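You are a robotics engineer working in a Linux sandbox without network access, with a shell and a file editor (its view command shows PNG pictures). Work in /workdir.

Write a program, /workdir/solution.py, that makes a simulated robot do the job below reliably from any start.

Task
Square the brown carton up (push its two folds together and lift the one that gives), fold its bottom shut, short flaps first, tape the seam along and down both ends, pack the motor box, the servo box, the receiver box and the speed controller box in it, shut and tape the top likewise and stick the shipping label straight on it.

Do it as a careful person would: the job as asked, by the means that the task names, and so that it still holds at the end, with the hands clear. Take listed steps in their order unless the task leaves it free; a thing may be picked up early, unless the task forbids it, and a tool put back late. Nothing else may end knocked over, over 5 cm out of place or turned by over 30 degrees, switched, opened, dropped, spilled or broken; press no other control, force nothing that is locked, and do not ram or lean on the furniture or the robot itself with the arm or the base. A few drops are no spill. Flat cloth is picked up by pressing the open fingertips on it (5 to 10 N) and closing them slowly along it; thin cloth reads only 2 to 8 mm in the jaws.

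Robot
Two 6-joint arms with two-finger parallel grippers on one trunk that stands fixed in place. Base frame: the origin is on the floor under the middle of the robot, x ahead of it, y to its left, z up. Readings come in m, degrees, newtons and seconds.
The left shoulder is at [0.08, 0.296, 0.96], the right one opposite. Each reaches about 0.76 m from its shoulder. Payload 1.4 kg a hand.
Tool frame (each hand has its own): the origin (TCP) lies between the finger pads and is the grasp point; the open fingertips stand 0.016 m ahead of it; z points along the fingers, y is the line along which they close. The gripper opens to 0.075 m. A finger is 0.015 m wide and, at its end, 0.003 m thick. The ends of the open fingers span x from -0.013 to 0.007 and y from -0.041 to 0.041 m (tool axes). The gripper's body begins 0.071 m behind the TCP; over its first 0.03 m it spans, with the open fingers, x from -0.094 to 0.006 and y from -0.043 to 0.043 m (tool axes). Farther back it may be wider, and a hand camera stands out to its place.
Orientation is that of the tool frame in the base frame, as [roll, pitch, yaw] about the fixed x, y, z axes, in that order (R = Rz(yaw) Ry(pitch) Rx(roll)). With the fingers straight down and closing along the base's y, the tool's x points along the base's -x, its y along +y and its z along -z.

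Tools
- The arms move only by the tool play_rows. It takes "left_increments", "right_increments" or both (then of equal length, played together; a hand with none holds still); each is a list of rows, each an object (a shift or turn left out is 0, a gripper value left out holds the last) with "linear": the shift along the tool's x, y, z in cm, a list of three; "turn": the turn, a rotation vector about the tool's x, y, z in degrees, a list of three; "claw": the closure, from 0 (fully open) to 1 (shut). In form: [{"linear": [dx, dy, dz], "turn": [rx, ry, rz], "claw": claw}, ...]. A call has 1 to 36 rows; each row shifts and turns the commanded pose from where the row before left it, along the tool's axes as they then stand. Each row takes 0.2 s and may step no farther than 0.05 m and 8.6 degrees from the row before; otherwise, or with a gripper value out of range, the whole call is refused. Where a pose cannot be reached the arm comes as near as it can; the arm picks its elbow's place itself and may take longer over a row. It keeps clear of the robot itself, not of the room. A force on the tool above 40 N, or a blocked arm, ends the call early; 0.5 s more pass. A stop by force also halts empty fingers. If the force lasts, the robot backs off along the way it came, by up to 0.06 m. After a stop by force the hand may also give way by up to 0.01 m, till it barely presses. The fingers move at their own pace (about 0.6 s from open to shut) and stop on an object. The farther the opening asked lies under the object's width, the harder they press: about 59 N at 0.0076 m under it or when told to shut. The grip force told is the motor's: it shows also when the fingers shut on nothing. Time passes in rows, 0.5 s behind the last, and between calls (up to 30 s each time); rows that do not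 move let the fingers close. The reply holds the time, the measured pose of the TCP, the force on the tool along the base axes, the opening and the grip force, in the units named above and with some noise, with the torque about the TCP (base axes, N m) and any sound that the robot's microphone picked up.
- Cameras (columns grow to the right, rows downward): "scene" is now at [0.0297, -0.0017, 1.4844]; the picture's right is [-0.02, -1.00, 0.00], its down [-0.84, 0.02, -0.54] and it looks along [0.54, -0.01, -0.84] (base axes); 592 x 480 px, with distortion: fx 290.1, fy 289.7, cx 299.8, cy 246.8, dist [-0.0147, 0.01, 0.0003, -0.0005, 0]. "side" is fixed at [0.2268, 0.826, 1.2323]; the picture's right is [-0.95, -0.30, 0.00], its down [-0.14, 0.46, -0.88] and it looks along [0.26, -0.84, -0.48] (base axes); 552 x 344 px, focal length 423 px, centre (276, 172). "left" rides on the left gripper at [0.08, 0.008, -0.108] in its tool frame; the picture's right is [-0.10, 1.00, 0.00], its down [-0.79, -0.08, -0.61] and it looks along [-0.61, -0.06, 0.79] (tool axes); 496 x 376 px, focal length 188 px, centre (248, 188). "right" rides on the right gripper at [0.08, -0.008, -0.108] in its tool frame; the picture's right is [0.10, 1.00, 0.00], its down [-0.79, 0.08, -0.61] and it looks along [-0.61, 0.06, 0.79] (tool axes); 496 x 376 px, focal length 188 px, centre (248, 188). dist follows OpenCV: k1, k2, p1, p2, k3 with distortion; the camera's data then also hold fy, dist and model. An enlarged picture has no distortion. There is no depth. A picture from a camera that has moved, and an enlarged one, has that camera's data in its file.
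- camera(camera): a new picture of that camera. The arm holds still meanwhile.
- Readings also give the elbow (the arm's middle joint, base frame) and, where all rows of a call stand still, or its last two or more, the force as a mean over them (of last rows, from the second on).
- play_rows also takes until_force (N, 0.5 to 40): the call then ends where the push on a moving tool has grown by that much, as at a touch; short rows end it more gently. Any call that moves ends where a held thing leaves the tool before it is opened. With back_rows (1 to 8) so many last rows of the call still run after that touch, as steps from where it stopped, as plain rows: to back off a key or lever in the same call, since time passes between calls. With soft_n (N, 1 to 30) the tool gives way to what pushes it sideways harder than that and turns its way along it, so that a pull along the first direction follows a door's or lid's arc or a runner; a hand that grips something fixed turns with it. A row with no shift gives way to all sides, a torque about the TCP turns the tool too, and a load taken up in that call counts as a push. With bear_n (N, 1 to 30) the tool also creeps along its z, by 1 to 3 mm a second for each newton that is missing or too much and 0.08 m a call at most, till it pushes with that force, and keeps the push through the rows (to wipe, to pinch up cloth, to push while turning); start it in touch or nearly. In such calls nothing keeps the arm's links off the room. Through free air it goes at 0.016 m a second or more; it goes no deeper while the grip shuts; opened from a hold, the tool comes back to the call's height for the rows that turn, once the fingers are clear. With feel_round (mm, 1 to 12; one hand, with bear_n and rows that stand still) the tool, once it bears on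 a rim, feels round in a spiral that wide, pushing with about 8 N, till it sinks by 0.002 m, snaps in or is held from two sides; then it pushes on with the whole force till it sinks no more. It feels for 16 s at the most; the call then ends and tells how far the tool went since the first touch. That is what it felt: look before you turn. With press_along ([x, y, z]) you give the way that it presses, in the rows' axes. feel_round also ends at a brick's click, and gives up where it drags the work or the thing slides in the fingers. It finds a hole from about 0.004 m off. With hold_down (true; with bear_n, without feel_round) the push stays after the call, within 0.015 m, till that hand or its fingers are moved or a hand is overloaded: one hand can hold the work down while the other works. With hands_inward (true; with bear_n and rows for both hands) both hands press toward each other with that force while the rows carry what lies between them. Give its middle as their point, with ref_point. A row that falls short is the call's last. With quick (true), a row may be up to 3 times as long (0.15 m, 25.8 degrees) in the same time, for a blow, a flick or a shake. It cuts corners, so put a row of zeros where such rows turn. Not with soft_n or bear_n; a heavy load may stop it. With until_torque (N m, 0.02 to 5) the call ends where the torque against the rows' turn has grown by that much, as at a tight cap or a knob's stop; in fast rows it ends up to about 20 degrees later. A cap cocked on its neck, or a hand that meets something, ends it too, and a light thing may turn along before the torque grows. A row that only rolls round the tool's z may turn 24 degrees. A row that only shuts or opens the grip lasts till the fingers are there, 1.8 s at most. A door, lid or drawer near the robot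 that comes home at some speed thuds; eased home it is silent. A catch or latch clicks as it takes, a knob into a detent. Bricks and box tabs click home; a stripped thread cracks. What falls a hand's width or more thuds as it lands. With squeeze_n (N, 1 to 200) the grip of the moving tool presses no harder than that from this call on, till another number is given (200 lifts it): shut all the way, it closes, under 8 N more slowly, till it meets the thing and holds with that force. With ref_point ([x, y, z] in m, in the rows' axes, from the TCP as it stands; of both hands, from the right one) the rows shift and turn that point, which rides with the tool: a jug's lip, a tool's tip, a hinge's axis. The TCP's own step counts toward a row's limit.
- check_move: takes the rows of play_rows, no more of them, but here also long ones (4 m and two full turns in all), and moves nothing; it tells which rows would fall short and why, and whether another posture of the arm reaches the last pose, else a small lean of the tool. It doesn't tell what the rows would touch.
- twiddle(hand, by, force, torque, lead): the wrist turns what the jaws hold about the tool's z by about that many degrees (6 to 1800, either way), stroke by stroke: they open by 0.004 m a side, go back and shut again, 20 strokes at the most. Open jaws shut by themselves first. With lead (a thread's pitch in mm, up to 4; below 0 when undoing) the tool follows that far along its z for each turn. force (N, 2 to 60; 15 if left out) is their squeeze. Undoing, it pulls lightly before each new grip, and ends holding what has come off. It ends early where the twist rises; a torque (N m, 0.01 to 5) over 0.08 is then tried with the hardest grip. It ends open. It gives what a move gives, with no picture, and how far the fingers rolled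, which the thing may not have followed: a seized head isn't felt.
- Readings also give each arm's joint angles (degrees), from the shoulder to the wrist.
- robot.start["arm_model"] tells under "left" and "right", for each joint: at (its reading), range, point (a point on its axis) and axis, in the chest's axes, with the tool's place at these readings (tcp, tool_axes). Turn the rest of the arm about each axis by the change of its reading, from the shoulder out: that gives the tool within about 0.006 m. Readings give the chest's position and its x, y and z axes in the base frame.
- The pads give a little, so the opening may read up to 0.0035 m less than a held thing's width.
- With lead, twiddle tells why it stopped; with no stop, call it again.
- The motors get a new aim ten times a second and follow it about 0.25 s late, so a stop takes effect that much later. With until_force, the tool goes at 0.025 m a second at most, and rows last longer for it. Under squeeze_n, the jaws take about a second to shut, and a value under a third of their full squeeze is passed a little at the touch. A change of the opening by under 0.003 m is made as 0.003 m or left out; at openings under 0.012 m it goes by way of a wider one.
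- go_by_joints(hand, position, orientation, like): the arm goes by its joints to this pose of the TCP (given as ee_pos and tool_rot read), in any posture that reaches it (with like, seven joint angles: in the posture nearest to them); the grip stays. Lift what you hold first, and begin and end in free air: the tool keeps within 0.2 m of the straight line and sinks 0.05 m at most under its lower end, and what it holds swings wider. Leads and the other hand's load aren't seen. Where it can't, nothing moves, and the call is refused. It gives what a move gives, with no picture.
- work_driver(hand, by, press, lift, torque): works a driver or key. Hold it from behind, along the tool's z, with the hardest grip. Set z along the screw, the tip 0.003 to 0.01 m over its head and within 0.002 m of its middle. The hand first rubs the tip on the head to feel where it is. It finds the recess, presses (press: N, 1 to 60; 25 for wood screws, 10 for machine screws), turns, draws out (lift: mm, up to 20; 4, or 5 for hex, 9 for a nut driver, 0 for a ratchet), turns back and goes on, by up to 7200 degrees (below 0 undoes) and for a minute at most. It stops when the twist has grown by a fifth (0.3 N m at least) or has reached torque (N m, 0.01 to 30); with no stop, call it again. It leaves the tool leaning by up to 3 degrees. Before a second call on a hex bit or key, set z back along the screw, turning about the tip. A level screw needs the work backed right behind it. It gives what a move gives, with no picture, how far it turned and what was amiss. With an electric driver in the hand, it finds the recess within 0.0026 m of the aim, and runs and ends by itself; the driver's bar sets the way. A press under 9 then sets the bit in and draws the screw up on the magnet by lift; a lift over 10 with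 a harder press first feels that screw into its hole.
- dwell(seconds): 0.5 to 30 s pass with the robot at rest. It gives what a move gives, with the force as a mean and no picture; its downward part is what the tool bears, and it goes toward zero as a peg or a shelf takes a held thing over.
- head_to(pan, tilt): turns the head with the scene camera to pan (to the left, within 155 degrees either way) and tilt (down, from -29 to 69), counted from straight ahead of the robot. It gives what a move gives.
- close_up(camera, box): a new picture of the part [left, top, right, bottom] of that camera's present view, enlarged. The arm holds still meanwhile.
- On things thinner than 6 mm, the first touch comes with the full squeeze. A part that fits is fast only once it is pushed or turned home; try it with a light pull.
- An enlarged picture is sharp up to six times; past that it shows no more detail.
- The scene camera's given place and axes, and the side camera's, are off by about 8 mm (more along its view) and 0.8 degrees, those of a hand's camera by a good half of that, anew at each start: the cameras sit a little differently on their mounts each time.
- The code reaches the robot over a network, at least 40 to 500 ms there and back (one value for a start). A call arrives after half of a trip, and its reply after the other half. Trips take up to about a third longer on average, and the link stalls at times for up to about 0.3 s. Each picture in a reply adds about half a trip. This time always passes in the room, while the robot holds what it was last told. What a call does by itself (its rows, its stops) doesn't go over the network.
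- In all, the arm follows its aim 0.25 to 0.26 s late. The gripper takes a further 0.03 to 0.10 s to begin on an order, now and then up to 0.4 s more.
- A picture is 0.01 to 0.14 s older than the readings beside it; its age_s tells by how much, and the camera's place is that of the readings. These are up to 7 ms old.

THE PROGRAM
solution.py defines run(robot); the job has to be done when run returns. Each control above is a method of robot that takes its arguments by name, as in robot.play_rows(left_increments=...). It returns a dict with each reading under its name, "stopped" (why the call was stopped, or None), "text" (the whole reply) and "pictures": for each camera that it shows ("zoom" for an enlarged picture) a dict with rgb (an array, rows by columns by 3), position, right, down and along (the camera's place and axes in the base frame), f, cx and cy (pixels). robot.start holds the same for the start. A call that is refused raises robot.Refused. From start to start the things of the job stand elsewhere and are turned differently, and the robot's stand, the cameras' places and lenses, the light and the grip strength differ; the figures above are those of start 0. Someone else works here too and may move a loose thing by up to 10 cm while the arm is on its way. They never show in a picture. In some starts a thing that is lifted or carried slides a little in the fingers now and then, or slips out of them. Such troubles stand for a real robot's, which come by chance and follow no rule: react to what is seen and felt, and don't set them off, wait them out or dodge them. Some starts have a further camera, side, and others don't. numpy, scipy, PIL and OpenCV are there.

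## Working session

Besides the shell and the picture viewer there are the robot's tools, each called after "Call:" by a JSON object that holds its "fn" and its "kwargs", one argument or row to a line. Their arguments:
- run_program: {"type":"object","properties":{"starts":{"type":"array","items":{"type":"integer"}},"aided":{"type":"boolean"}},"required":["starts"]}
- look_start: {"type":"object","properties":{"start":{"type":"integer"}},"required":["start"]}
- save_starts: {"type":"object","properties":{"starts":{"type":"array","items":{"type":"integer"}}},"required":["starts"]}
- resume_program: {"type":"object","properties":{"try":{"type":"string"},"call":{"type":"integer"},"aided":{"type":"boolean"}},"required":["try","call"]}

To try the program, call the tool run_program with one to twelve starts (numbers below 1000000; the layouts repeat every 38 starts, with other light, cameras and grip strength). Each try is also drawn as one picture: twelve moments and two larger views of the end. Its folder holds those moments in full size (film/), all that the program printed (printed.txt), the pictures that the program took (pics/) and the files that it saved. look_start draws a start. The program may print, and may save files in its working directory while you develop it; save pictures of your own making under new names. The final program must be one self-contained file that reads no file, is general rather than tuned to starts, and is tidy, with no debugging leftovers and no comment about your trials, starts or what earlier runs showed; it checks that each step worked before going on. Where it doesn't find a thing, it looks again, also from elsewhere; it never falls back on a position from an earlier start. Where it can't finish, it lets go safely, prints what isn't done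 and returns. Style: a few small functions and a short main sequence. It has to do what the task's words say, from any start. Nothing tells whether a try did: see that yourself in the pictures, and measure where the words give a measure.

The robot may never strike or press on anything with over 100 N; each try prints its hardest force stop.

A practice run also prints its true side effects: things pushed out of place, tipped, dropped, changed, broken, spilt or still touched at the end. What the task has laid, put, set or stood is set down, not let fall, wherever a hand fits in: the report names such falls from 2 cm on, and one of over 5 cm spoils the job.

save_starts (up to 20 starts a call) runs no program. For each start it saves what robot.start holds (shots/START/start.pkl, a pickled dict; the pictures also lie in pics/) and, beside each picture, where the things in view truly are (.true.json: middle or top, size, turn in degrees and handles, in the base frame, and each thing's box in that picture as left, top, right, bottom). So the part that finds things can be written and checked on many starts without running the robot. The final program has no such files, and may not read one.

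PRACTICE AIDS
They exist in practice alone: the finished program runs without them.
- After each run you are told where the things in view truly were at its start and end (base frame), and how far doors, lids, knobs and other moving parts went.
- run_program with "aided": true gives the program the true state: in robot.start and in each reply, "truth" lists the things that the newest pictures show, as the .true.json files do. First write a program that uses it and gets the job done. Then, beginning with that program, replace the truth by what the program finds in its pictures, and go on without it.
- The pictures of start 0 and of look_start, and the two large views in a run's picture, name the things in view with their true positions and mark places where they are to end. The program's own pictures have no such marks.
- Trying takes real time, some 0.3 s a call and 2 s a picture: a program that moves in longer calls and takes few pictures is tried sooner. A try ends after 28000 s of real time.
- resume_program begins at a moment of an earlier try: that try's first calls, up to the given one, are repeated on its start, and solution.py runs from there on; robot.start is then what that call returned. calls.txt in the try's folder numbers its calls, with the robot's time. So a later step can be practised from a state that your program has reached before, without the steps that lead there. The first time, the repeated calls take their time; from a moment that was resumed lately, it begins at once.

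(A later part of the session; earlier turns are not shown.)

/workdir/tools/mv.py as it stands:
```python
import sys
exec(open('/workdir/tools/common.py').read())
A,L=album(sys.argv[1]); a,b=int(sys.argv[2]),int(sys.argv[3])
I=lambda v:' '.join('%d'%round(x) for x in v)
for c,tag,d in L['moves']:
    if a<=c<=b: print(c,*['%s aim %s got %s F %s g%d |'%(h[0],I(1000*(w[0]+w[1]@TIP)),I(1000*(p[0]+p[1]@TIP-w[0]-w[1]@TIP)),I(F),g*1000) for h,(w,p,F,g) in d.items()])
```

```bash
cd /workdir; cat src/fold.py
```

```text
def stance(rig, height=TABLE):
    """The carton's middle at a height, the direction of its seam and the level direction to the right of that."""
    s = rot(Z, rig.carton[2]) @ X
    return vec(*rig.carton[:2], height), s, np.cross(s, Z)


def expect(rig, place=None, yaw=None, roll=None, angles={}):
    """Notes how the carton should stand after a move. angles: new values of shear and flaps by their index."""
    x = rig.carton.copy()
    x[:2], x[2] = x[:2] if place is None else place[:2], x[2] if yaw is None else yaw
    x[list(angles)] = list(angles.values())
    note_carton(rig, x, rig.roll if roll is None else roll)


def come_to_carton(rig, poses, openings={}):
    """Takes both hands to poses near the carton, and makes sure that it is still there."""
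    for hand in ("right", "left"):
        rig.travel(hand, poses[hand], opening=openings.get(hand, 0))
    before = rig.carton
    if follow_carton(rig, 0.11) > 0.012:
        raise Trouble("the carton has been moved")
    note_carton(rig, before, rig.roll)


def drag_flat(rig, goal):
    """Slides the flat carton toward a goal under two fingertips, as upright as the reach allows, lest they dig in."""
    start = rig.carton

    def tip(hand, part, height=0.0, force=0 * Z):
        x = start + part * (goal - start)
        place = vec(*x[:2], TABLE + 0.009 + height) + rot(Z, x[2] - start[2]) @ spots[hand]
        return loaded(hand, at(place, leaning(180 - splay * SIDE[hand], tilt, 0)), force)
    found = []
    for (splay, tilt), near, shift, turn in itertools.product(((0, 10), (0, 20), (20, 30), (45, 38)), (0, 0.03, 0.06), (0, -0.04, 0.04), (0, -20, 20)):
        spots = {hand: vec(-near, shift, 0) + 0.085 * SIDE[hand] * rot(Z, turn) @ Y for hand in HANDS}
        if (np.abs(np.array(list(spots.values())) @ rot(Z, start[2]))[:, :2] < (0.16, 0.11)).all():
            room = 0.012
            for part in (0, 0.35, 0.7, 1):
                balls = [rig.balls(hand, rig.joints(hand, tip(hand, part)), 0) for hand in HANDS]
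                room = min(room, clearance(balls[0], [], balls[1][0])[0] / 2, *[rig.ease(hand, [tip(hand, part), tip(hand, part, 0.04)], 0, ["table", "carton", OTHER[hand]]) for hand in HANDS])
                found += [(room + 0.01 * part - tilt / 9000 - near / 90, spots, splay, tilt, part)] * (part > 0)
    _, spots, splay, tilt, part = max(found, key=lambda f: f[0])
    come_to_carton(rig, {hand: tip(hand, 0, 0.04) for hand in HANDS})
    pull = {hand: 3 * unit(tip(hand, part)[0] - tip(hand, 0)[0] + 1e-6) - 8 * Z for hand in HANDS}
    ways = {hand: [tip(hand, 0, 0.008), tip(hand, 0, 0, -8 * Z), *[tip(hand, t * part, 0, pull[hand]) for t in np.linspace(0.1, 1, 7)],
                   tip(hand, part, 0, -4 * Z), tip(hand, part, 0.04)] for hand in HANDS}
    end = start + part * (goal - start)
    expect(rig, end, end[2])
    must(rig, ways, step=0.012)


def lay_straight(rig):
    def straight():
        x = find_carton(rig)
        return np.abs(x[:2] - goal[:2]).max() < 0.025 and abs(x[2] - 90) < 8 and squaring_room(rig, x) > min(0.006, squaring_room(rig, goal) - 0.015)
    goal = flat_goal(rig)
    persist(rig, straight, lambda: drag_flat(rig, goal), "the flat carton does not come to lie straight", 6)


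def fold_tips(x, off, height=0.0):
    """Poses of the shut fingertips so far outside the flat carton's two folds."""
    axes = rot(Z, x[2] - 90)
    return {hand: at(vec(*x[:2], TABLE + 0.002 + height) + SIDE[hand] * (0.18 + off) * axes[:, 1], axes @ rot(Z, swing) @ rot(X, tilt) @ DOWN)
            for hand, swing, tilt in (("left", 10, -40), ("right", 0, 53))}


def push_folds(rig, higher):
    """Pushes the two folds together, lifts the right one, and leads it on past square so that the creases take a set."""
    middle, s, n = stance(rig)
    level, stop = rot(Z, rig.carton[2] - 90) @ DOWN, fold_tips(rig.carton, 0)["left"][1]
    off = {"left": 0.007, "right": 0.02}
    come_to_carton(rig, {hand: fold_tips(rig.carton, off[hand], 0.035)[hand] for hand in HANDS})
    must(rig, {hand: [fold_tips(rig.carton, off[hand], height)[hand] for height in (0.008, -0.004)] for hand in HANDS}, step=0.005)
    floor = {hand: rig.tip(hand)[2] + 0.00013 * rig.force(hand)[2] for hand in HANDS}
    anchor = vec(*rig.tip("left")[:2], floor["left"])

    def left(force):
        return loaded("left", at(anchor, stop), -force * unit(0.6 * s + Z))

    def right(angle, tilt, lift, force, beyond=0.0):
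        place = anchor - (0.21 + 0.15 * cosd(angle) + beyond) * s + (0.15 * sind(angle) + floor["right"] - floor["left"] + lift) * Z
        return loaded("right", at(place, rot(n, tilt) @ level), force)

    def pushing(*steps):
        return {"left": [left(6 + 0.5 * push) for _, push, _, _ in steps],
                "right": [right(angle, tilt, lift, push * unit((0.21 + 0.15 * cosd(angle)) * s - (0.15 * sind(angle) + lift) * Z)) for angle, push, tilt, lift in steps]}
    # the fold gives only to a fingertip that meets it between its two layers
    lift = higher
    for beyond in (0.027, 0.019, 0.012, 0.005):
        must(rig, {"left": [left(8)], "right": [right(0, 53, lift, 0 * Z, beyond)]})
        lift += 0.8 * (floor["right"] + higher - rig.tip("right")[2])
    must(rig, {"right": [right(0, 53, lift, 0 * Z, -0.003)]}, step=0.004)
    expect(rig, middle + 0.07 * s, angles={3: 85})
    must(rig, pushing((2, 8, 53, 0.001), (2, 16, 53, 0.016), (5, 20, 55, 0.026), (15, 17, 55, 0.021), (30, 11, 55, 0.016), (45, 7, 55, 0.016)), step=0.008)
    if not rig.move(pushing((60, 5, 55, 0.011), (75, 4, 50, 0.006), (90, 4, 45, 0.001), (100, 4, 40, -0.002)), step=0.008, until_force=22):
        rig.move({"right": [right(angle, 53, 0.016, 0 * Z) for angle in (60, 45, 30, 15)] + [right(0, 53, 0.01, 0 * Z, 0.03)]}, step=0.012)
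        expect(rig, middle, angles={3: 2})
        raise Trouble("the fold has not given")
    must(rig, {"right": [right(100, 35, 0.002, 3 * s - 8 * Z, 0.006)]}, step=0.004)
    must(rig, {"left": [at(anchor + 0.02 * s + 0.03 * Z, stop), at(anchor + 0.06 * s + 0.1 * Z, rot(n, 10) @ stop)]})
    park(rig, ["left"])
    must(rig, {"right": [right(angle, 35, 0.002, 3 * s - 8 * Z, 0.006) for angle in (110, 120, 130, 142)]}, step=0.008)
    rig.reply = rig.robot.dwell(seconds=15)
    must(rig, {"right": [right(angle, 35, 0.005, -8 * Z, 0.006) for angle in range(140, 79, -10)] + [right(80, 35, 0.04, 0 * Z, 0.02)]}, step=0.012)


def rack(rig, last):
    """Leads the upper wall over to an angle under one fingertip, holds it there and lets it come back."""
    middle, s, _ = stance(rig)
    first = rig.carton[3]

    def top(angle, height=0.0, force=0 * Z):
        place = middle + (0.075 * cosd(first) + 0.04 - 0.15 * cosd(angle)) * s + (0.15 * sind(angle) + 0.007 + height) * Z
        return loaded("left", at(place, leaning(160, 20, 0)), force)
    rig.travel("left", top(first, 0.04), opening=0)
    must(rig, {"left": [top(angle, 0, 2 * np.sign(last - first) * s - 8 * Z) for angle in np.linspace(first, last, 9)]}, step=0.008)
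    rig.reply = rig.robot.dwell(seconds=15)
    must(rig, {"left": [top(angle, 0.002, -8 * Z) for angle in np.linspace(last, 88, 8)] + [top(88, 0.04)]}, step=0.01)


def square_up(rig):
    heights, angles = itertools.cycle((0.006, 0.0045, 0.0075)), itertools.chain([112], itertools.count(146, 4))

    def act():
        if rig.carton[3] < 8:
            lay_straight(rig)
            push_folds(rig, next(heights))
        else:
            rack(rig, min(next(angles), 160))
    persist(rig, lambda: find_carton(rig, [(3, np.arange(2, 110, 2))])[3] > 83, act, "the carton does not square up", 6)


def wall_tip(hand, place, yaw, off=0.0, force=0.0):
    """A shut fingertip at an end wall. The right hand turns along, or the finger's flank would meet the wall."""
    out, swing = SIDE[hand] * rot(Z, yaw) @ X, (yaw - 90) * (hand == "right")
    return loaded(hand, at(place + (0.1126 + off) * out, leaning(105 * SIDE[hand] + swing / 2, 45, 20 + swing)), -force * out)


def carry(rig, way, goal, roll):
    """Takes the carton by its end walls between two fingertips, on which it can turn, and leads them through places and yaws."""
    def tips(*steps):
        return {hand: [up(wall_tip(hand, *where, off, force), max(off - 0.015, 0) - SIDE[hand] * bias / 2) for where, off, force in steps] for hand in HANDS}
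    # till its bottom is taped, the carton shears under a firm pinch; a higher right fingertip keeps it from falling flat again
    bias = np.clip(0.002 + 0.0008 * (90 - rig.carton[3]), 0.002, 0.01) * (rig.roll == 0)
    pinch = 15 if rig.carton[4:6].min() > 85 else 10 if rig.roll else 13
    come_to_carton(rig, first_of(tips((way[0], 0.032, 0))))
    must(rig, tips((way[0], 0.012, 0), (way[0], -0.002, 0), (way[0], 0, pinch)), step=0.006)
    must(rig, tips((way[1], 0, pinch)), step=0.005)
    if np.linalg.norm(rig.tip("left") - rig.tip("right")) > 0.203:
        expect(rig, goal, way[-1][1], roll)
    else:
        way = way[:1] * 3
    must(rig, tips(*[(where, 0, pinch) for where in way[2:]], (way[-1], 0, 0), (way[-1], 0.025, 0)), step=0.012)


def slide_way(start, yaw, goal, goal_yaw):
    return [(start + (vec(*goal[:2], start[2]) - start) * t, yaw + (goal_yaw - yaw) * t) for t in np.linspace(0, 1, 7)]


def move_carton(rig, goal, yaw, slack=0.012, twist=4):
    """Slides and turns the standing carton to a place."""
    def there():
        x = find_carton(rig)
        return np.linalg.norm(x[:2] - goal) < slack and abs(x[2] - yaw) < twist

    def act():
        carry(rig, slide_way(stance(rig, HINGE[rig.roll] - 0.025)[0], rig.carton[2], goal, yaw), goal, rig.roll)
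    persist(rig, there, act, "the carton does not come to its place")


def tip_over(rig, goal):
    """Rolls the carton a quarter turn away from the robot, over its far edge, and slides it to a place."""
    near, high, depth, tall = {0: (0.037, 0.0935, 0.1265, 0.0785), 90: (0.055, 0.155, 0.0785, 0.1265), 180: (0.035, 0.0865, 0.0525, 0.0785)}[rig.roll]
    middle, s, n = stance(rig, TABLE + high)
    back, foot = near + depth, max(0.33, rig.edges[0] + 0.03)
    way = [(middle - near * n, rig.carton[2])]
    if abs(rig.carton[2] - 90) > 15:
        way = slide_way(*way[0], vec(foot + 0.01, goal[1]), 90)
    (start, yaw), balance = way[-1], np.degrees(np.arctan2(back, high))
    arc = [vec(foot + high * sind(t) - back * cosd(t), goal[1], TABLE + high * cosd(t) + back * sind(t))
           for t in np.r_[np.linspace(0, balance, 5)[1:], np.linspace(balance, 90, 5)[1:]]]
    way += [(vec(*(start + (arc[3] - start) * t)[:2], p[2] + 0.008 * t), yaw + (90 - yaw) * t) for t, p in zip((0.08, 0.38, 0.7, 1), arc)]
    # the edge may have stayed behind, so the arc runs out wide
    way += [(p + 0.009 * k * X, 90) for k, p in enumerate(arc[4:])] + [(arc[-1] + vec(0.03, 0, -0.005), 90), (vec(goal[0] + high - tall, goal[1], arc[-1][2] - 0.002), 90)]
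    carry(rig, way, goal, rig.roll + 90)


def roll_to(rig, roll, goal):
    def there():
        find_carton(rig, rolls=[roll - 90, roll])
        return rig.roll == roll

    def act():
        if rig.roll == 0 and rig.carton[3] < 73:
            square_up(rig)
        tip_over(rig, goal)
    persist(rig, there, act, "the carton does not tip over")


def unshear(rig):
    """Takes the standing carton by its two short flaps, and sets them square to its sides."""
    def grips(*steps):
        return {hand: [at(place + height * Z + 0.1068 * SIDE[hand] * rot(Z, yaw) @ X, rot(Z, yaw + skew - 90) @ rot(Y, -30) @ DOWN)
                       for place, yaw, skew, height in steps] for hand in HANDS}
    now = stance(rig, HINGE[90] + 0.025)[0], rig.carton[2], rig.carton[3] - 90
    goal = vec(*rolling_place(rig), now[0][2]), 90
    come_to_carton(rig, first_of(grips((*now, 0.07))), {hand: OPEN for hand in HANDS})
    must(rig, grips((*now, 0)), step=0.015)
    must(rig, grips((*now, 0)), claw=1)
    expect(rig, *goal, angles={3: 90, 6: 0, 7: 0})
    must(rig, grips((*now, 0.006), (*goal, -now[2] / 3, 0.006)), step=0.01, turn=3)
    rig.reply = rig.robot.dwell(seconds=5)
    must(rig, grips((*goal, 0, 0.006), (*goal, 0, 0.001)), step=0.005, turn=3)
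    must(rig, grips((*goal, 0, 0.001)), claw=0.5)
    must(rig, grips((*goal, 0, 0.07)), step=0.02)


def set_square(rig):
    """Sees to it that the open carton stands square and straight before the robot."""
    def square():
        x = find_carton(rig)
        return abs(x[3] - 90) < 5 and abs(x[2] - 90) < 12 and np.linalg.norm(x[:2] - rolling_place(rig)) < 0.03
    if rig.roll == 90 and rig.carton[6:8].max() < 45:
        persist(rig, square, lambda: unshear(rig), "the carton does not stay square")
    else:
        move_carton(rig, rolling_place(rig) if rig.roll == 90 else packing_place(rig), 90, 0.03, 12)


def stand_up(rig):
    roll_to(rig, 90, rolling_place(rig))
    set_square(rig)


def flap_spot(hinge, inward, angle, radius, off):
    """A place so far along a flap that is folded in by an angle, and so far off its outer face."""
    return hinge + radius * (sind(angle) * inward + cosd(angle) * Z) + off * (sind(angle) * Z - cosd(angle) * inward)


def short_tips(rig, *steps):
    """Poses of both hands' open fingers at the short flaps. steps: angle, lean, radius and distance from the flap."""
    top, s, _ = stance(rig, HINGE[rig.roll] - 0.0035)
    return {hand: [at(flap_spot(top - 0.105 * inward, inward, angle, radius, off), frame(inward * sind(lean) - Z * cosd(lean), x=-inward))
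                   for angle, lean, radius, off in steps] for hand in HANDS for inward in [-SIDE[hand] * s]}


def first_of(ways):
    return {hand: way[0] for hand, way in ways.items()}


def upper_flaps(rig, kind):
    """The indices of the upper pair of long (0) or short (2) flaps among the carton's values."""
    return [(4 if rig.roll == 90 else 8) + kind + k for k in (0, 1)]


def flap_angles(rig, kind, low, high):
    return find_carton(rig, [(k, np.arange(low, high, 3.0)) for k in upper_flaps(rig, kind)])[upper_flaps(rig, kind)]


def expect_flaps(rig, kind, angle):
    expect(rig, angles=dict.fromkeys(upper_flaps(rig, kind), angle))


def fold_short_flaps(rig):
    """Folds both short flaps in, far past level, and holds them there till they stay about level."""
    def act():
        set_square(rig)
        least = rig.carton[upper_flaps(rig, 2)].min()
        under = [(-80, 40, 0.115, 0.01), (-80, 40, 0.075, 0.01), (-70, 40, 0.065, 0.012)] if least < -25 else [(least, 40, 0.066, 0.03)]
        fold = [(angle, 40, 0.058, 0.006) for angle in (-45, -20, 0, 20, 45, 70, 90) if angle > least - 6]
        over = [(110, 40, 0.058), (125, 36, 0.055)] + ([(150, 28, 0.05), (158, 18, 0.05)] if rig.roll == 90 else [(140, 30, 0.05), (152, 24, 0.05)])
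        come_to_carton(rig, first_of(short_tips(rig, *under)), {hand: OPEN for hand in HANDS})
        must(rig, short_tips(rig, *under, *fold[:1]), step=0.02)
        expect_flaps(rig, 2, 86)
        must(rig, short_tips(rig, *fold[1:]), step=0.013)
        if min(rig.force(hand)[2] for hand in HANDS) > 14:
            expect_flaps(rig, 2, 20)
            raise Trouble("the short flaps jam")
        must(rig, short_tips(rig, *[(*step, 0.006) for step in over]), step=0.015)
        rig.reply = rig.robot.dwell(seconds=15)
        must(rig, short_tips(rig, *[(*step, 0.012) for step in over[::-1]], (90, 40, 0.058, 0.012), (65, 40, 0.058, 0.012), (30, 40, 0.07, 0.04)), step=0.02)
    persist(rig, lambda: flap_angles(rig, 2, -75, 110).min() > 72, act, "the short flaps do not stay down", 3)


def spread_short_flaps(rig):
    """Bends the short top flaps outward, so that a hand can get in."""
    def act():
        least = rig.carton[10:].max()
        inside = short_tips(rig, (least, 40, 0.058, -0.034))
        come_to_carton(rig, {hand: up(way[0], 0.035) for hand, way in inside.items()}, {hand: OPEN for hand in HANDS})
        steps = [(angle, 40, 0.058, off) for angle, off in ((0, -0.022), (-20, -0.014), (-40, -0.008), (-60, -0.005), (-80, -0.005), (-100, -0.005), (-112, -0.005))]
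        must(rig, {hand: inside[hand] + way for hand, way in short_tips(rig, *[step for step in steps if step[0] < least + 10]).items()}, step=0.015)
        expect_flaps(rig, 2, -62)
        rig.reply = rig.robot.dwell(seconds=3)
        must(rig, short_tips(rig, *[(angle, 40, 0.058, -0.008) for angle in (-100, -80, -60)], (-55, 40, 0.058, -0.04)), step=0.02)
    persist(rig, lambda: flap_angles(rig, 2, -90, 30).max() < -48, act, "the top flaps do not stay open", 3)


def spread_long_flaps(rig):
    """Bends the long top flaps a little outward, one hand against the other, so that the short ones will pass between them."""
    def tips(*steps):
        top, s, n = stance(rig, HINGE[rig.roll])
        return {hand: [at(flap_spot(top - 0.0768 * inward + 0.005 * along, inward, angle, radius, off), rot(Z, swing) @ frame(along * sind(40) - Z * cosd(40), x=-along))
                       for angle, radius, off in steps] for hand, inward, along, swing in (("left", -n, -s, 25), ("right", n, s, 0))}

    def act():
        come_to_carton(rig, first_of(tips((0, 0.11, -0.022))))
        must(rig, tips((0, 0.058, -0.022), *[(angle, 0.058, -0.005) for angle in (0, -15, -30, -48)]), step=0.01)
        expect_flaps(rig, 0, -18)
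        rig.reply = rig.robot.dwell(seconds=3)
        must(rig, tips((-20, 0.058, -0.005), (0, 0.058, -0.01), (0, 0.11, -0.015)), step=0.015)
    persist(rig, lambda: flap_angles(rig, 0, -36, 20).max() < -2, act, "the long top flaps do not stay open", 3)


def long_tip(rig, hand, angle, radius=0.061, off=0.004, push=0.0, down=0.0):
    """A hand's aim at its long flap: the left with one open finger, the right with the shut ones."""
    top, s, n = stance(rig, HINGE[rig.roll])
    inward, lean = SIDE[hand] * n, rot(Z, -120) @ s
    R = frame(n * sind(25) - Z * cosd(25), x=-s) if hand == "left" else frame(-lean * sind(55) - Z * cosd(55), x=lean)
    point = TIP + 0.039 * np.sign(R[:, 1] @ n) * (hand == "left") * Y
    return loaded(hand, at(flap_spot(top - 0.0768 * inward, inward, angle, radius, off), R, point), push * inward - down * Z, point)


def crease_long_flaps(rig):
    """Folds each long flap down while the other hand steadies the carton. They spring back about half way."""
    tip = functools.partial(long_tip, rig)
    arc = ((8, 3.5, 0), (24, 5.5, 1), (40, 5, 3), (58, 3, 4.5), (75, 1.5, 6))
    first = min(0, *rig.carton[upper_flaps(rig, 0)])
    come_to_carton(rig, {hand: tip(hand, first, 0.07, 0.038 + first / 2000) for hand in HANDS}, {"left": OPEN})
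    must(rig, {hand: [tip(hand, first, radius, 0.02), tip(hand, 0, radius)] for hand, radius in (("left", 0.061), ("right", 0.028))}, step=0.02)
    expect_flaps(rig, 0, 55)
    must(rig, {"left": [tip("left", angle, push=push, down=down) for angle, push, down in arc] + [tip("left", 90, 0.066, down=10)],
               "right": [tip("right", 0, 0.028, push=push) for _, push, _ in arc] + [tip("right", 0, 0.028)]}, step=0.04)
    must(rig, {"right": [tip("right", 0, 0.028, 0.012), tip("right", 0, off=0.012), tip("right", 0)]}, step=0.02)
    must(rig, {"right": [tip("right", angle, push=push, down=down) for angle, push, down in arc] + [tip("right", 90, 0.056, down=7)],
               "left": [tip("left", 90, 0.066, push=push, down=10) for _, push, _ in arc] + [tip("left", 90, 0.066, down=7)]}, step=0.04)
    rig.reply = rig.robot.dwell(seconds=10)
    must(rig, {hand: [up(rig.pose(hand), 0.075)] for hand in HANDS})


def fold_long_flaps(rig):
    move_carton(rig, rig.station, rig.seam)
    persist(rig, lambda: flap_angles(rig, 0, -30, 90).min() > 38, lambda: crease_long_flaps(rig), "the long flaps do not fold", 3)
```

```bash
cd /workdir; cat src/boxes.py src/harness.py
```

```text
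def back_off(rig):
    """Takes both hands away from whatever they touch."""
    for hand in HANDS:
        p, R = rig.pose(hand)
        ways = [(p + d, R) for d in (0.05 * unit(Z - R[:, 2]), 0.04 * Z, -0.04 * R[:, 2])]
        if rig.room(hand)(rig.joints(hand, (p, R)))[0] < 0.02:
            rig.move({hand: [max(ways, key=lambda pose: rig.ease(hand, [pose]))]}, step=0.015)


def persist(rig, done, act, what, tries=4):
    """Acts till a thing is seen to be done."""
    for attempt in range(tries + 1):
        try:
            if done():
                return
            if attempt < tries:
                act()
        except Trouble as trouble:
            print("Once more, since %s." % trouble)
            let_go(rig)
    raise Trouble(what)


def let_go(rig):
    """Backs off, and puts what a hand still holds back where it came from."""
    back_off(rig)
    for hand in list(rig.taken):
        if rig.gap(hand) > 0.005:
            set_down(rig, hand, rig.taken[hand])
        release(rig, hand, 0)


def must(rig, ways, **options):
    if not rig.move(ways, **options):
        raise Trouble("a hand was stopped")


def box_grip(block, lean, along=0.0, tilt=0.0):
    middle, axes, half = block
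    return at(middle + (half[2] - 0.015) * Z + along * axes[:, 0], axes @ rot(X, tilt) @ rot(Y, -lean) @ DOWN)


def box_balls(block):
    middle, axes, half = block
    return np.column_stack([middle + np.vstack([CUBE, CUBE * (0, 1, 1)]) * (half - 0.01) @ axes.T, np.full(16, 0.012)])


def grip_ease(rig, hand, name, block, *way):
    pose = box_grip(block, *way)
    return rig.ease(hand, [up(pose, 0.002), up(pose, 0.03), up(pose, 0.07)], 2 * block[2][1] + 0.02, [name, OTHER[hand]])


def best_grip(rig, hand, name, block, ways=None):
    """The easiest way (heading, lean, offset, tilt) for a hand to take a box, or None. A box taken askew turns in the jaws."""
    middle, axes, half = block
    skews = [0] if ways else [0, -14, 14, -28, 28]
    ways = ways or [(lean, along, tilt) for tilt in (0, -10, 10, -20, 20) for along in (0, 0.02 - half[0]) for lean in (0, 10, 20, 30, 40, 45, 50)]
    best, found = -9, None
    for way, skew, turn in itertools.product(ways, skews, (0, 180)):
        cost = way[0] / 400 - 10 * way[1] + abs(way[2]) / 40 + abs(skew) / 50
        if 1 - cost > best and (way[1] == 0 or abs(skew) < 20):
            room = grip_ease(rig, hand, name, (middle, axes @ rot(Z, turn + skew), half), *way)
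            if room > 0.001 and min(room / 0.007, 1) - cost > best:
                best, found = min(room / 0.007, 1) - cost, (heading(axes[:, 0]) + turn + skew, *way)
    return found


def take_box(rig, hand, name, yaw, *way):
    """Picks a box up, after a last look with the hand's own camera."""
    middle, axes, half = rig.seen[name]
    rig.travel(hand, up(box_grip((middle, rot(Z, yaw), half), *way), 0.07 - way[0] / 2000), opening=min(2 * half[1] + 0.024, OPEN))
    found = spot_box(rig.picture(hand, middle, 0.12), name, middle[2] - half[2], [middle])
    block = found and (vec(*found[0][:2], middle[2]), rot(Z, yaw + wrap(heading(found[1][:, 0]) - heading(axes[:, 0]), 90)), half)
    if found is None or np.linalg.norm(found[0] - middle) > 0.03 or grip_ease(rig, hand, name, block, *way) < -0.008:
        raise Trouble("the %s has been moved" % name)
    pose, held, balls = box_grip(block, *way), box_grip(block, *way[:2]), box_balls(block)
    pick_up(rig, hand, name, pose, np.column_stack([(balls[:, :3] - held[0]) @ held[1], balls[:, 3]]), 2 * half[1] - 0.001, GENTLE)
    must(rig, {hand: [up(pose, 0.06)]}, step=0.02)
    check_hold(rig, hand, name, *way[:2], 0.02)


def check_hold(rig, hand, name, lean, along, slack):
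    """Looks at the box in the fingers, and tells how far along its length it lies from where it should."""
    (p, R), half = rig.pose(hand), rig.seen[name][2]
    place, turn = box_grip((np.zeros(3), LEVEL, half), lean, along)
    axes = R @ turn.T
    slide = spot_slide(rig.picture(hand), name, (p - axes @ place, axes, half))
    if slide is None or abs(slide) > slack:
        raise Trouble("the %s lies badly in the fingers" % name)
    return slide


def release(rig, hand, by):
    rig.weight[hand], rig.load[hand] = (0.0, TIP), ()
    rig.taken.pop(hand, None)
    rig.grip(hand, min(rig.gap(hand) + by, OPEN), squeeze_n=FULL)


def set_down(rig, hand, pose):
    rig.travel(hand, up(pose, 0.07), [up(pose, 0.03)])
    rig.settle({hand: up(pose, 0.03)})
    rig.move({hand: [up(rig.aim(hand), -0.03)]}, step=0.012)
    release(rig, hand, 0.016)
    rig.move({hand: [up(rig.aim(hand), 0.07)]}, step=0.025)


def pick_up(rig, hand, name, pose, balls, width, squeeze):
    """Comes down on a thing from just over it, and grips it. balls: its shape in the tool's axes."""
    must(rig, {hand: [up(pose, 0.04)]})
    rig.settle({hand: up(pose, 0.04)})
    must(rig, {hand: [up(rig.aim(hand), -0.04)]}, step=0.012, until_force=20)
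    rig.grip(hand, 0, squeeze_n=squeeze)
    if abs(rig.gap(hand) - width) > 0.008:
        release(rig, hand, 0.02)
        raise Trouble("the %s is not in the fingers" % name)
    rig.things.pop(name, None)
    rig.load[hand], rig.taken[hand] = balls, pose


def free_spots(rig, hand, name, wish, suits):
    """Blocks where the hand can set a box down with room round it, and the lean that it needs, the nearest to a wish first."""
    half = rig.seen[name][2]
    others = [block for other, parts in rig.things.items() if other not in (name, "table") for block in parts]
    for spot in table_spots(rig, wish, 0.035):
        if clearance(np.r_[spot + 0.02 * Z, half[1]][None], others) > 0.02:
            pan = heading(spot - vec(0.06, 0.3 * SIDE[hand], 0))
            for turn in (0, -30, 30, -60, 60):
                block = spot + half[2] * Z, rot(Z, pan + turn), half
                if clearance(box_balls(block), others) > 0.02 and suits(block):
                    yield block


def shift_box(rig, name, wishes):
    """Moves a box on the table. wishes: a hand, where it would best put the box, and a test of the place, in the order preferred."""
    for (hand, wish, suits), ways in itertools.product(wishes, (None, [(40, 0.0, 0)])):
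        grip = best_grip(rig, hand, name, rig.seen[name], ways)
        for block in free_spots(rig, hand, name, wish, suits) if grip else ():
            if grip_ease(rig, hand, name, block, *grip[1:3]) > 0.001:
                park(rig, [OTHER[hand]])
                take_box(rig, hand, name, *grip)
                set_down(rig, hand, box_grip(block, *grip[1:3]))
                return note(rig, name, block)


def rolling_place(rig):
    return vec(max(0.405, rig.edges[0] + 0.085), 0.03)


def squaring_room(rig, x, but=()):
    """The room and the reach that are left when the flat carton is squared at a place."""
    tips = min(rig.ease(hand, [pose], 0, ["table", "carton", OTHER[hand], *but]) for hand, pose in fold_tips(x, 0.02).items())
    farthest = rig.joints("right", at(vec(*x[:2], TABLE + 0.094) + 0.11 * rot(Z, x[2]) @ X, rot(Z, x[2] - 90) @ rot(X, 35) @ DOWN))
    fixed = rig.things["feeder"] + rig.things["tape gun"] + rig.things["card"]
    return min(tips, leeway(farthest[None]), clearance(np.column_stack([flat_rim(x), np.zeros(len(flat_rim(x)))]), fixed))


def flat_goal(rig):
    """The values of the flat carton at the nearest place where it can be squared."""
    near = max(0.355, rig.edges[0] + 0.075)
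    goals = [np.r_[x, y, 90, rig.carton[3:]] for x in np.arange(near, max(near, 0.42) + 0.001, 0.01) for y in np.arange(-0.08, 0.09, 0.01)]
    return max(goals, key=lambda x: min(squaring_room(rig, x, BOXES), 0.022) - 0.02 * np.linalg.norm(x[:2] - rig.carton[:2]))


def flat_rim(x):
    grid = np.array(list(itertools.product(np.linspace(-0.18, 0.18, 10), np.linspace(-0.127, 0.127, 8), [0])))
    return vec(x[0], x[1], TABLE + 0.004) + grid @ rot(Z, x[2]).T


def work_space(rig):
    """Blocks that the carton and the hands need on the table."""
    goal = flat_goal(rig)
    way = [rig.carton + (goal - rig.carton) * t for t in np.linspace(0.25, 1, 4)]
    blocks = [(vec(*x[:2], TABLE), rot(Z, x[2]), vec(0.19, 0.135, 0.1)) for x in way]
    blocks.append((vec(goal[0] + 0.025, goal[1] - 0.215, TABLE), LEVEL, vec(0.095, 0.11, 0.1)))
    return blocks + [(vec(*place, TABLE), rot(Z, t), vec(0.175, 0.075, 0.1)) for t in (0, 45, 90, 135) for place in (rolling_place(rig), rig.station)]


def clear_table(rig):
    """Moves the boxes that are in the way, or that only the left hand reaches, to the right."""
    def in_reach(block, name, ways=None):
        return best_grip(rig, "right", name, block, ways or [(lean, 0.0, 0) for lean in (10, 30, 50)])

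    def aside(block, by=0.0):
        return clearance(box_balls(block), space) > by

    def astray():
        park(rig)
        blocks = {name: find(rig, name) for name in BOXES}
        return [name for name, block in blocks.items() if not aside(block) or not best_grip(rig, "right", name, block)]

    def shift():
        for name in astray():
            if shift_box(rig, name, [("right", vec(0.36, -0.34), lambda block: aside(block, 0.012) and in_reach(block, name)),
                                     ("left", vec(0.45, -0.2), lambda block: in_reach(block, name))]):
                return
    choose_station(rig)
    space = work_space(rig)
    persist(rig, lambda: not astray(), shift, "there is no room for the carton", 9)


# ---------------- development only ----------------
import pickle, glob, traceback, time, os
STEPS = [step for steps in JOB.values() for step in steps]
np.set_printoptions(precision=4, suppress=True, linewidth=200, legacy='1.25')
class H: calls = 0; album = []; truth = {}; fresh = {}; tag = ''; logs = {}; verbose = False; staged = 0; moves = []
import builtins
LOG = []
def print(*a):
    line = ' '.join(str(x) for x in a); LOG.append(line); open('log.txt', 'a').write(line + '\n')
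    if globals().get('LOUD') or 'FAILED' in line or 'Once more' in line or 'Not done' in line: builtins.print(line[:300])
class Spy:
    def __init__(s, robot): s.robot, s.start, s.Refused = robot, robot.start, robot.Refused
    def __getattr__(s, name):
        def call(**kw):
            H.calls += 1
            r = getattr(s.robot, name)(**kw)
            if r.get('pictures'):
                H.fresh = {t['name']: t for t in r.get('truth') or []}; H.truth.update(H.fresh)
            elif 'clock' in r:
                H.clock = r['clock']
                extra = [l[:130] for l in r['text'].split('\n') if l and not l.startswith(('left_', 'right_', 'chest', 'head', 'clock', 'left joints', 'right joints', 'stops so far', 'hardest press'))]
                if extra: print('   #%d' % H.calls, H.tag, *extra)
            return r
        return call
def say(*a): print('   #%d' % H.calls, *[np.round(x, 4) if isinstance(x, (float, np.ndarray)) else x for x in a])
_picture = Rig.picture
def picture(rig, camera, place=None, half=None):
    pic = _picture(rig, camera, place, half)
    H.album.append(dict(tag=H.tag, call=H.calls, camera=camera, truth=H.fresh, pic=dict(pic, rgb=cv2.imencode('.jpg', pic['rgb'][..., ::-1], [1, 97])[1], shown=cv2.imencode('.png', pic['shown'])[1])))
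    return pic
Rig.picture = picture
def spy_on(name, report):
    f = globals()[name]
    def g(*a, **k):
        r = f(*a, **k); report(r, *a, **k); return r
    globals()[name] = g
def r_note(r, rig, name, found):
    t = H.truth.get({'tape gun': 'red tape gun', 'label': 'shipping label'}.get(name, name))
    p = found[0] - (found[1] @ vec(0.1415, -0.0505, 0) if name == 'tape gun' else 0)
    if H.verbose or t and np.linalg.norm(p - t['centre']) > 0.005 and H.tag != 'get_ready':
        say('note', name, p, t and (1000 * (p - t['centre'])).round(), t and round(wrap(heading(found[1][:, 0]) - t['yaw'] - 90 * (name == 'label'), 180)))
spy_on('note', r_note)
spy_on('adjust', lambda r, rig, s, t: H.logs.update(sightings=[(h, q, dict(p, rgb=None, shown=None), g, u) for h, q, p, g, u in s], touches=t, error=rig.error, mount=rig.mount))
def true_carton(shear):
    T = {n[13:]: t for n, t in H.fresh.items() if n.startswith('brown carton')}
    if '' not in T: return None
    th = ([T[k]['now'] for k in ('left wall', 'right wall') if k in T] + [180 - T[k]['now'] for k in ('back wall',) if k in T] + [np.nan])[0]
    return T[''], th, [T.get('%s %s flap' % (w, e), {}).get('now', np.nan) for e in ('bottom', 'top') for w in ('front', 'back', 'right', 'left')]
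def ints(v): return ' '.join('?' if np.isnan(a) else '%d' % round(a) for a in v)
def r_fit(r, rig, edges, reach, turn, free=(), rolls=None):
    share, x, roll = r
    if reach == 0.01: return
    t = true_carton(x[3]); H.album[-1].update(expect=rig.carton.copy(), roll=rig.roll, fit=x, true=t, args=(reach, turn, free, rolls))
    if not H.verbose and H.tag in ('lay_straight',) and share > 0.08: return
    if reach == 0.11 and share > 0.025 and np.linalg.norm(x[:2] - rig.carton[:2]) < 0.008 and not H.verbose: return
    err = t and carton_panels(x, roll)[0, 0] - t[0]['centre']
    say('carton' if reach != 0.11 else 'stays?', 'r%d' % roll, ints(x[:4] * (1000, 1000, 1, 1)), '|', ints(x[[k for k, _ in free if k > 3]]), 's%.2f' % share,
        *(['err', ints(np.r_[1000 * err, wrap(x[2] - t[0]['yaw'], 180), x[3] - t[1]])] + (['flaps', ints(t[2])] if np.isfinite(t[2]).any() else []) if t else []))
_move = Rig.move
def move(rig, ways, **k):
    if H.staged and len(ways) == 2 and H.calls < globals().get('UNTIL', 9999) or H.staged == 2:
        for i in range(max(map(len, ways.values()))):
            ok = _move(rig, {h: [w[min(i, len(w) - 1)]] for h, w in ways.items()}, **k)
            say(i, *[x for h in ways for x in (h[0], ints(1000 * rig.tip(h) - (0, 0, 720)), 'F', ints(rig.force(h)))])
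            if not ok: break
    else: ok = _move(rig, ways, **k)
    H.moves.append((H.calls, H.tag, {h: (ways[h][-1], rig.pose(h), rig.force(h), rig.gap(h)) for h in ways}))
    return ok
Rig.move = move
spy_on('fit_carton', r_fit)
def snapshot(rig, k):
    pickle.dump(dict(step=k, calls=H.calls, rig={a: b for a, b in rig.__dict__.items() if a not in ('robot', 'reply', 'view')}, view=dict(rig.view, rgb=np.zeros(rig.view['rgb'].shape, bool)), truth=H.truth), open('snap%02d.pkl' % k, 'wb'))
def run(robot):
    spy = Spy(robot); first = 0
    if 'RESUME' in globals() and robot.start.get('clock', 9) > 5:
        if 'left_ee_pos' not in robot.start: robot.start.update(spy.dwell(seconds=0.5))
        snap = pickle.load(open(glob.glob('/workdir/runs/%03d_start%d/snap%02d.pkl' % RESUME)[0], 'rb'))
        rig = Rig(spy); rig.__dict__.update(snap['rig']); rig.view = snap['view']; first = snap['step']; H.calls += snap['calls']; H.truth = snap['truth']
        rig.things['bench'] = side_bench(*rig.edges[:2])
    else: rig = Rig(spy)
    try:
        for k, step in list(enumerate(STEPS))[first:globals().get('LAST', 99)]:
            H.tag = step.__name__; t0 = time.process_time(); step(rig); snapshot(rig, k + 1)
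            print('== %d %s done: call %d, clock %d, cpu %d' % (k + 1, H.tag, H.calls, H.clock, time.process_time() - t0))
    except Exception:
        print('FAILED in', H.tag, 'call', H.calls, ' | '.join(l.strip() for l in traceback.format_exc().split('\n')[-12:] if 'line' in l or 'Trouble' in l or 'Error' in l or 'Refused' in l).replace('File "/workdir/solution.py", ', ''))
    pickle.dump((H.album, dict(H.logs, moves=H.moves)), open('album.pkl', 'wb'))
def r_handle(r, pic, gun):
    t = H.truth.get('red tape gun'); G = t and rot(Z, t['yaw'])
    say('handle', r and ints(1000 * (r[0] - gun[0] + (r[1] - gun[1]) @ GUN_BLOCKS[1][0])), r and t and ('err', ints(1000 * (r[0] + r[1] @ GUN_BLOCKS[1][0] - t['centre'] - G @ (GUN_BLOCKS[1][0] + (0.1415, -0.0505, 0))) @ G), round(wrap(heading(r[1][:, 0]) - t['yaw']), 1)))
spy_on('spot_handle', r_handle)
def r_roll(r, rig, shift, *legs):
    if H.verbose or globals().get('ROLLS'):
        (p, R), (top, s, n) = rig.pose('left'), stance(rig, HINGE[rig.roll] + 0.002); q = p + R @ in_hand(np.zeros(3)) - top; G = R @ gun_grip((np.zeros(3), LEVEL))[1].T
        say('roller', legs[-1][-1], 'at', ints(1000 * vec(q @ s, q @ n, q[2])), 'al', round(np.degrees(np.arctan2(-G[:, 0] @ s, -G[2, 0]))), 'shift', ints(1000 * shift), 'gap', round(1000 * rig.gap('left')))
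_roll = roll_tape
def roll_tape(rig, shift, *legs):
    for leg in legs: _roll(rig, shift, leg); r_roll(None, rig, shift, leg)
def restore(rig, call, x=None, gun=False):
    A, L = pickle.load(open('/workdir/runs/%03d_start%d/album.pkl' % RESUME[:2], 'rb'))
    if x: expect(rig, vec(*x[:2]) / 1000, x[2])
    if gun: rig.weight['left'] = 4.0, in_hand(vec(-0.125, 0.04, 0)); rig.load['left'] = gun_balls(); rig.things.pop('tape gun', None); rig.taken['left'] = gun_grip(rig.rest)
    for c, tag, m in L['moves']:
        for h in m:
            if c <= call: rig.sent[h] = rig.order(h, m[h][0]) if h == 'right' or c > call - 25 else rig.sent[h]
def peek(rig):
    rig.picture("scene", stance(rig, HINGE[rig.roll])[0], 0.2); t = true_carton(90); top, s, n = stance(rig)
    if t: say('peek', ints(1000 * (vec(*t[0]['centre']) - carton_panels(rig.carton, rig.roll)[0, 0]) @ np.column_stack([s, n])), 'yaw', wrap(t[0]['yaw'] - rig.carton[2], 180).round(), 'flaps', ints(t[2]))


spy_on('spot_slide', lambda r, pic, name, block: (r is None or abs(r) > 0.005) and say('slide', name, r, name in H.fresh and ints(1000 * (vec(*H.fresh[name]['centre']) - block[0]) @ block[1])))
_bare = bare_spots
def bare_spots(rig, pic, line):
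    r = _bare(rig, pic, line); H.album[-1]['line'] = line
    if r and r < 12: say('bare', r, 'of', len(line))
    return r
def r_picture(r, rig, camera, *a):
    t = H.fresh.get('red tape gun')
    if t and rig.weight['left'][0]:
        p, R = rig.pose('left'); say('gun in hand', ints(1000 * (vec(*t['centre']) - p) @ R))
_picture2 = Rig.picture
def picture2(rig, *a):
    r = _picture2(rig, *a); r_picture(r, rig, *a); return r
Rig.picture = picture2
def r_labelled(r, rig):
    t = H.fresh.get('shipping label'); top, s, n = stance(rig)
    if r is not None and t: say('label at', round(r, 1), ints(1000 * (vec(*t['centre']) - top) @ np.column_stack([s, n])), t['centre'][2], 'turn', round(wrap(t['yaw'] - H.fresh['brown carton']['yaw'], 90), 1))
spy_on('label_skew', r_labelled)
```

```bash
cd /workdir; python3 tools/mv.py 120_start12 258 272; cat runs/120_start12/log.txt | tail -40; ls runs/120_start12
```

```text
258 r aim 386 16 907 got 2 0 -1 F 0 0 -2 g0 |
259 r aim 82 -546 1004 got 1 -1 0 F 1 -5 2 g0 |
262 r aim 349 -3 832 got 2 0 1 F -5 -3 1 g0 |
263 l aim 345 286 830 got 2 -1 -3 F -2 -1 2 g0 |
265 l aim 339 234 831 got 2 14 -15 F -1 9 -1 g0 | r aim 352 54 838 got 1 -20 -17 F 2 -9 1 g0 |
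266 l aim 338 226 871 got 0 4 -4 F -2 0 -2 g0 | r aim 350 45 878 got 1 -3 0 F -1 0 -1 g0 |
267 l aim 345 279 822 got 1 -1 1 F -3 -2 1 g0 | r aim 349 4 824 got 3 5 7 F 4 3 0 g0 |
268 l aim 82 546 1004 got 3 5 3 F 0 0 -1 g0 |
269 r aim 82 -546 1004 got 4 -1 1 F -1 -4 2 g0 |
== 1 get_ready done: call 127, clock 205, cpu 32
   #149 note motor box [ 0.354 -0.345  0.739] [   8. -172.  -58.] 86
   #172 note servo box [ 0.444 -0.33   0.735] [-70. -89. -58.] 61
   #196 note receiver box [ 0.534 -0.27   0.732] [102. -59. -60.] -50
   #219 note speed controller box [ 0.594 -0.345  0.734] [  89. -254.  -60.] 13
== 2 clear_table done: call 224, clock 348, cpu 23
== 3 lay_straight done: call 239, clock 409, cpu 6
   #240 carton r0 387 87 90 2 |  s0.17 err 0 -4 0 0 ?
   #241 carton r0 387 87 90 2 |  s0.16 err -1 -4 0 0 ?
   #260 carton r0 384 142 91 94 |  s0.11 err -1 -6 0 0 ? flaps ? ? ? 0 ? ? ? ?
== 4 square_up done: call 260, clock 476, cpu 6
   #261 carton r0 384 142 91 93 |  s0.10 err -1 -5 0 0 ? flaps ? ? ? 0 ? ? ? ?
   #270 carton r0 381 173 90 53 |  s0.02 err -75 332 0 -28 ?
   #271 carton r0 480 104 87 115 |  s0.04 err 22 186 0 -31 ?
   #272 carton r0 459 -120 119 86 |  s0.13 err 0 -1 0 1 ?
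   #282 carton r0 469 -140 113 93 |  s0.13 err 2 -3 0 0 ?
   #283 stand_up stopped in row 26 (right hand): the force on the tool passed its limit at 40 N (the readings are from after the stop); the command
Once more, since the right arm was stopped on its way.
   #284 stand_up right hand out of reach, approached as far as the arm can: row 3 (row 3: joint 4 at its end (1 is at the shoulder); short by 0.009
   #286 carton r0 469 -140 113 93 |  s0.14 err 2 -3 0 0 ?
   #287 stand_up stopped in row 31 (right hand): the force on the tool passed its limit at 40 N (the readings are from after the stop); the command
Once more, since the right arm was stopped on its way.
   #290 carton r0 469 -140 114 93 |  s0.14 err 2 -3 0 1 ?
FAILED in stand_up call 290 File "solution.py", line 1382, in stand_up | File "solution.py", line 1349, in roll_to | File "solution.py", line 973, in persist | raise Trouble(what) | <run_path>.Trouble: the carton does not tip over
album.pkl
calls.txt
film
film.png
log.txt
pics
printed.txt
snap01.pkl
snap02.pkl
snap03.pkl
snap04.pkl
solution.py
```

```bash
cd /workdir; ls runs/120_start12/film; sed -n 258,272p runs/120_start12/calls.txt | cut -c1-250; python3 tools/mv.py 120_start8 200 212; tail -32 runs/120_start8/log.txt; cat /tmp/lib.py
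```

```text
00_0s.png
01_23s.png
02_54s.png
03_85s.png
04_119s.png
05_163s.png
06_206s.png
07_257s.png
08_327s.png
09_417s.png
10_529s.png
11_629s.png
258 470.7 s play_rows
259 476.3 s play_rows
260 476.4 s close_up
261 478.5 s close_up
262 487.8 s play_rows
263 490.6 s play_rows
264 490.6 s close_up
265 494.7 s play_rows
266 497.1 s play_rows
267 499.6 s play_rows
268 502.4 s play_rows
269 507.3 s play_rows
270 507.3 s close_up
271 511.1 s close_up
272 528.8 s close_up
200 r aim 82 -546 1004 got 3 -6 -1 F 1 0 -2 g0 |
203 r aim 358 -56 833 got 1 -3 3 F 0 -1 2 g0 |
204 l aim 326 231 827 got -2 3 1 F -1 1 4 g0 |
206 l aim 328 183 828 got -1 11 -11 F -5 7 0 g0 | r aim 351 -2 836 got 6 -13 -8 F 4 -5 -1 g0 |
207 l aim 327 179 867 got 0 4 -4 F 1 2 -2 g0 | r aim 349 -7 876 got 1 -3 -2 F 0 0 -3 g0 |
208 l aim 327 224 820 got 0 0 -1 F -1 -2 0 g0 | r aim 357 -49 826 got 1 6 7 F 1 2 0 g0 |
209 l aim 82 546 1004 got 4 3 -2 F 0 -6 -3 g0 |
210 r aim 82 -546 1004 got 1 -4 -2 F 1 -4 2 g0 |
== 1 get_ready done: call 121, clock 213, cpu 32
   #144 note servo box [ 0.321 -0.373  0.735] [ -18. -286.  -58.] 17
   #167 note receiver box [ 0.426 -0.403  0.732] [  76. -186.  -60.] 62
== 2 clear_table done: call 172, clock 303, cpu 10
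== 3 lay_straight done: call 180, clock 338, cpu 3
   #181 carton r0 389 39 96 2 |  s0.16 err 2 -3 0 0 ?
   #182 carton r0 389 39 96 2 |  s0.16 err 2 -3 0 0 ?
   #201 carton r0 379 92 96 85 |  s0.14 err 1 -2 0 0 ?
== 4 square_up done: call 201, clock 407, cpu 6
   #202 carton r0 379 92 96 85 |  s0.14 err 1 -2 0 0 ?
   #211 carton r90 401 128 87 56 |  s0.02 err -96 305 125 -35 ?
   #212 carton r0 425 121 89 94 |  s0.04 err -10 248 0 -33 ?
   #213 carton r0 434 -131 122 93 |  s0.18 err 1 -3 0 0 ?
   #222 carton r0 441 -148 116 92 |  s0.17 err 0 0 0 0 ?
   #231 carton r0 447 -163 111 92 |  s0.17 err 0 0 0 0 ?
   #240 carton r0 451 -178 108 92 |  s0.17 err 0 0 0 0 ?
FAILED in stand_up call 240 File "solution.py", line 1382, in stand_up | File "solution.py", line 1349, in roll_to | File "solution.py", line 973, in persist | raise Trouble(what) | <run_path>.Trouble: the carton does not tip over
exec(open('/workdir/tools/common.py').read())
def get(run,s):
    A,L=pickle.load(open('/workdir/runs/%03d_start%d/album.pkl'%(run,s),'rb'))
    for a in A: a['pic']['rgb']=cv2.imdecode(a['pic']['rgb'],1)[...,::-1].copy(); a['pic']['shown']=cv2.imdecode(a['pic']['shown'],0)
    return A,L
def sheet(ims,cols=4,w=400):
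    ims=[Image.fromarray(i) if isinstance(i,np.ndarray) else i for i in ims]
    montage([i.resize((w,int(w*i.size[1]/i.size[0]))) for i in ims],'/workdir/v/b.png',cols,1)
import types
def rig_of(run,s,k):
    snap=pickle.load(open('/workdir/runs/%03d_start%d/snap%02d.pkl'%(run,s,k),'rb'))
    rig=Rig.__new__(Rig); rig.__dict__.update(snap['rig'])
    rep={}
    for h in HANDS:
        p,R=pose_at(h,AWAY); rep[h+'_ee_pos']=p; rep[h+'_tool_rot']=Rotation.from_matrix(R).as_euler('xyz',degrees=True); rep[h+'_finger_gap']=0
    rig.reply=rep; return rig
for f in ('boxes','fold','tape','label'): exec(open('/workdir/src/%s.py'%f).read())
```

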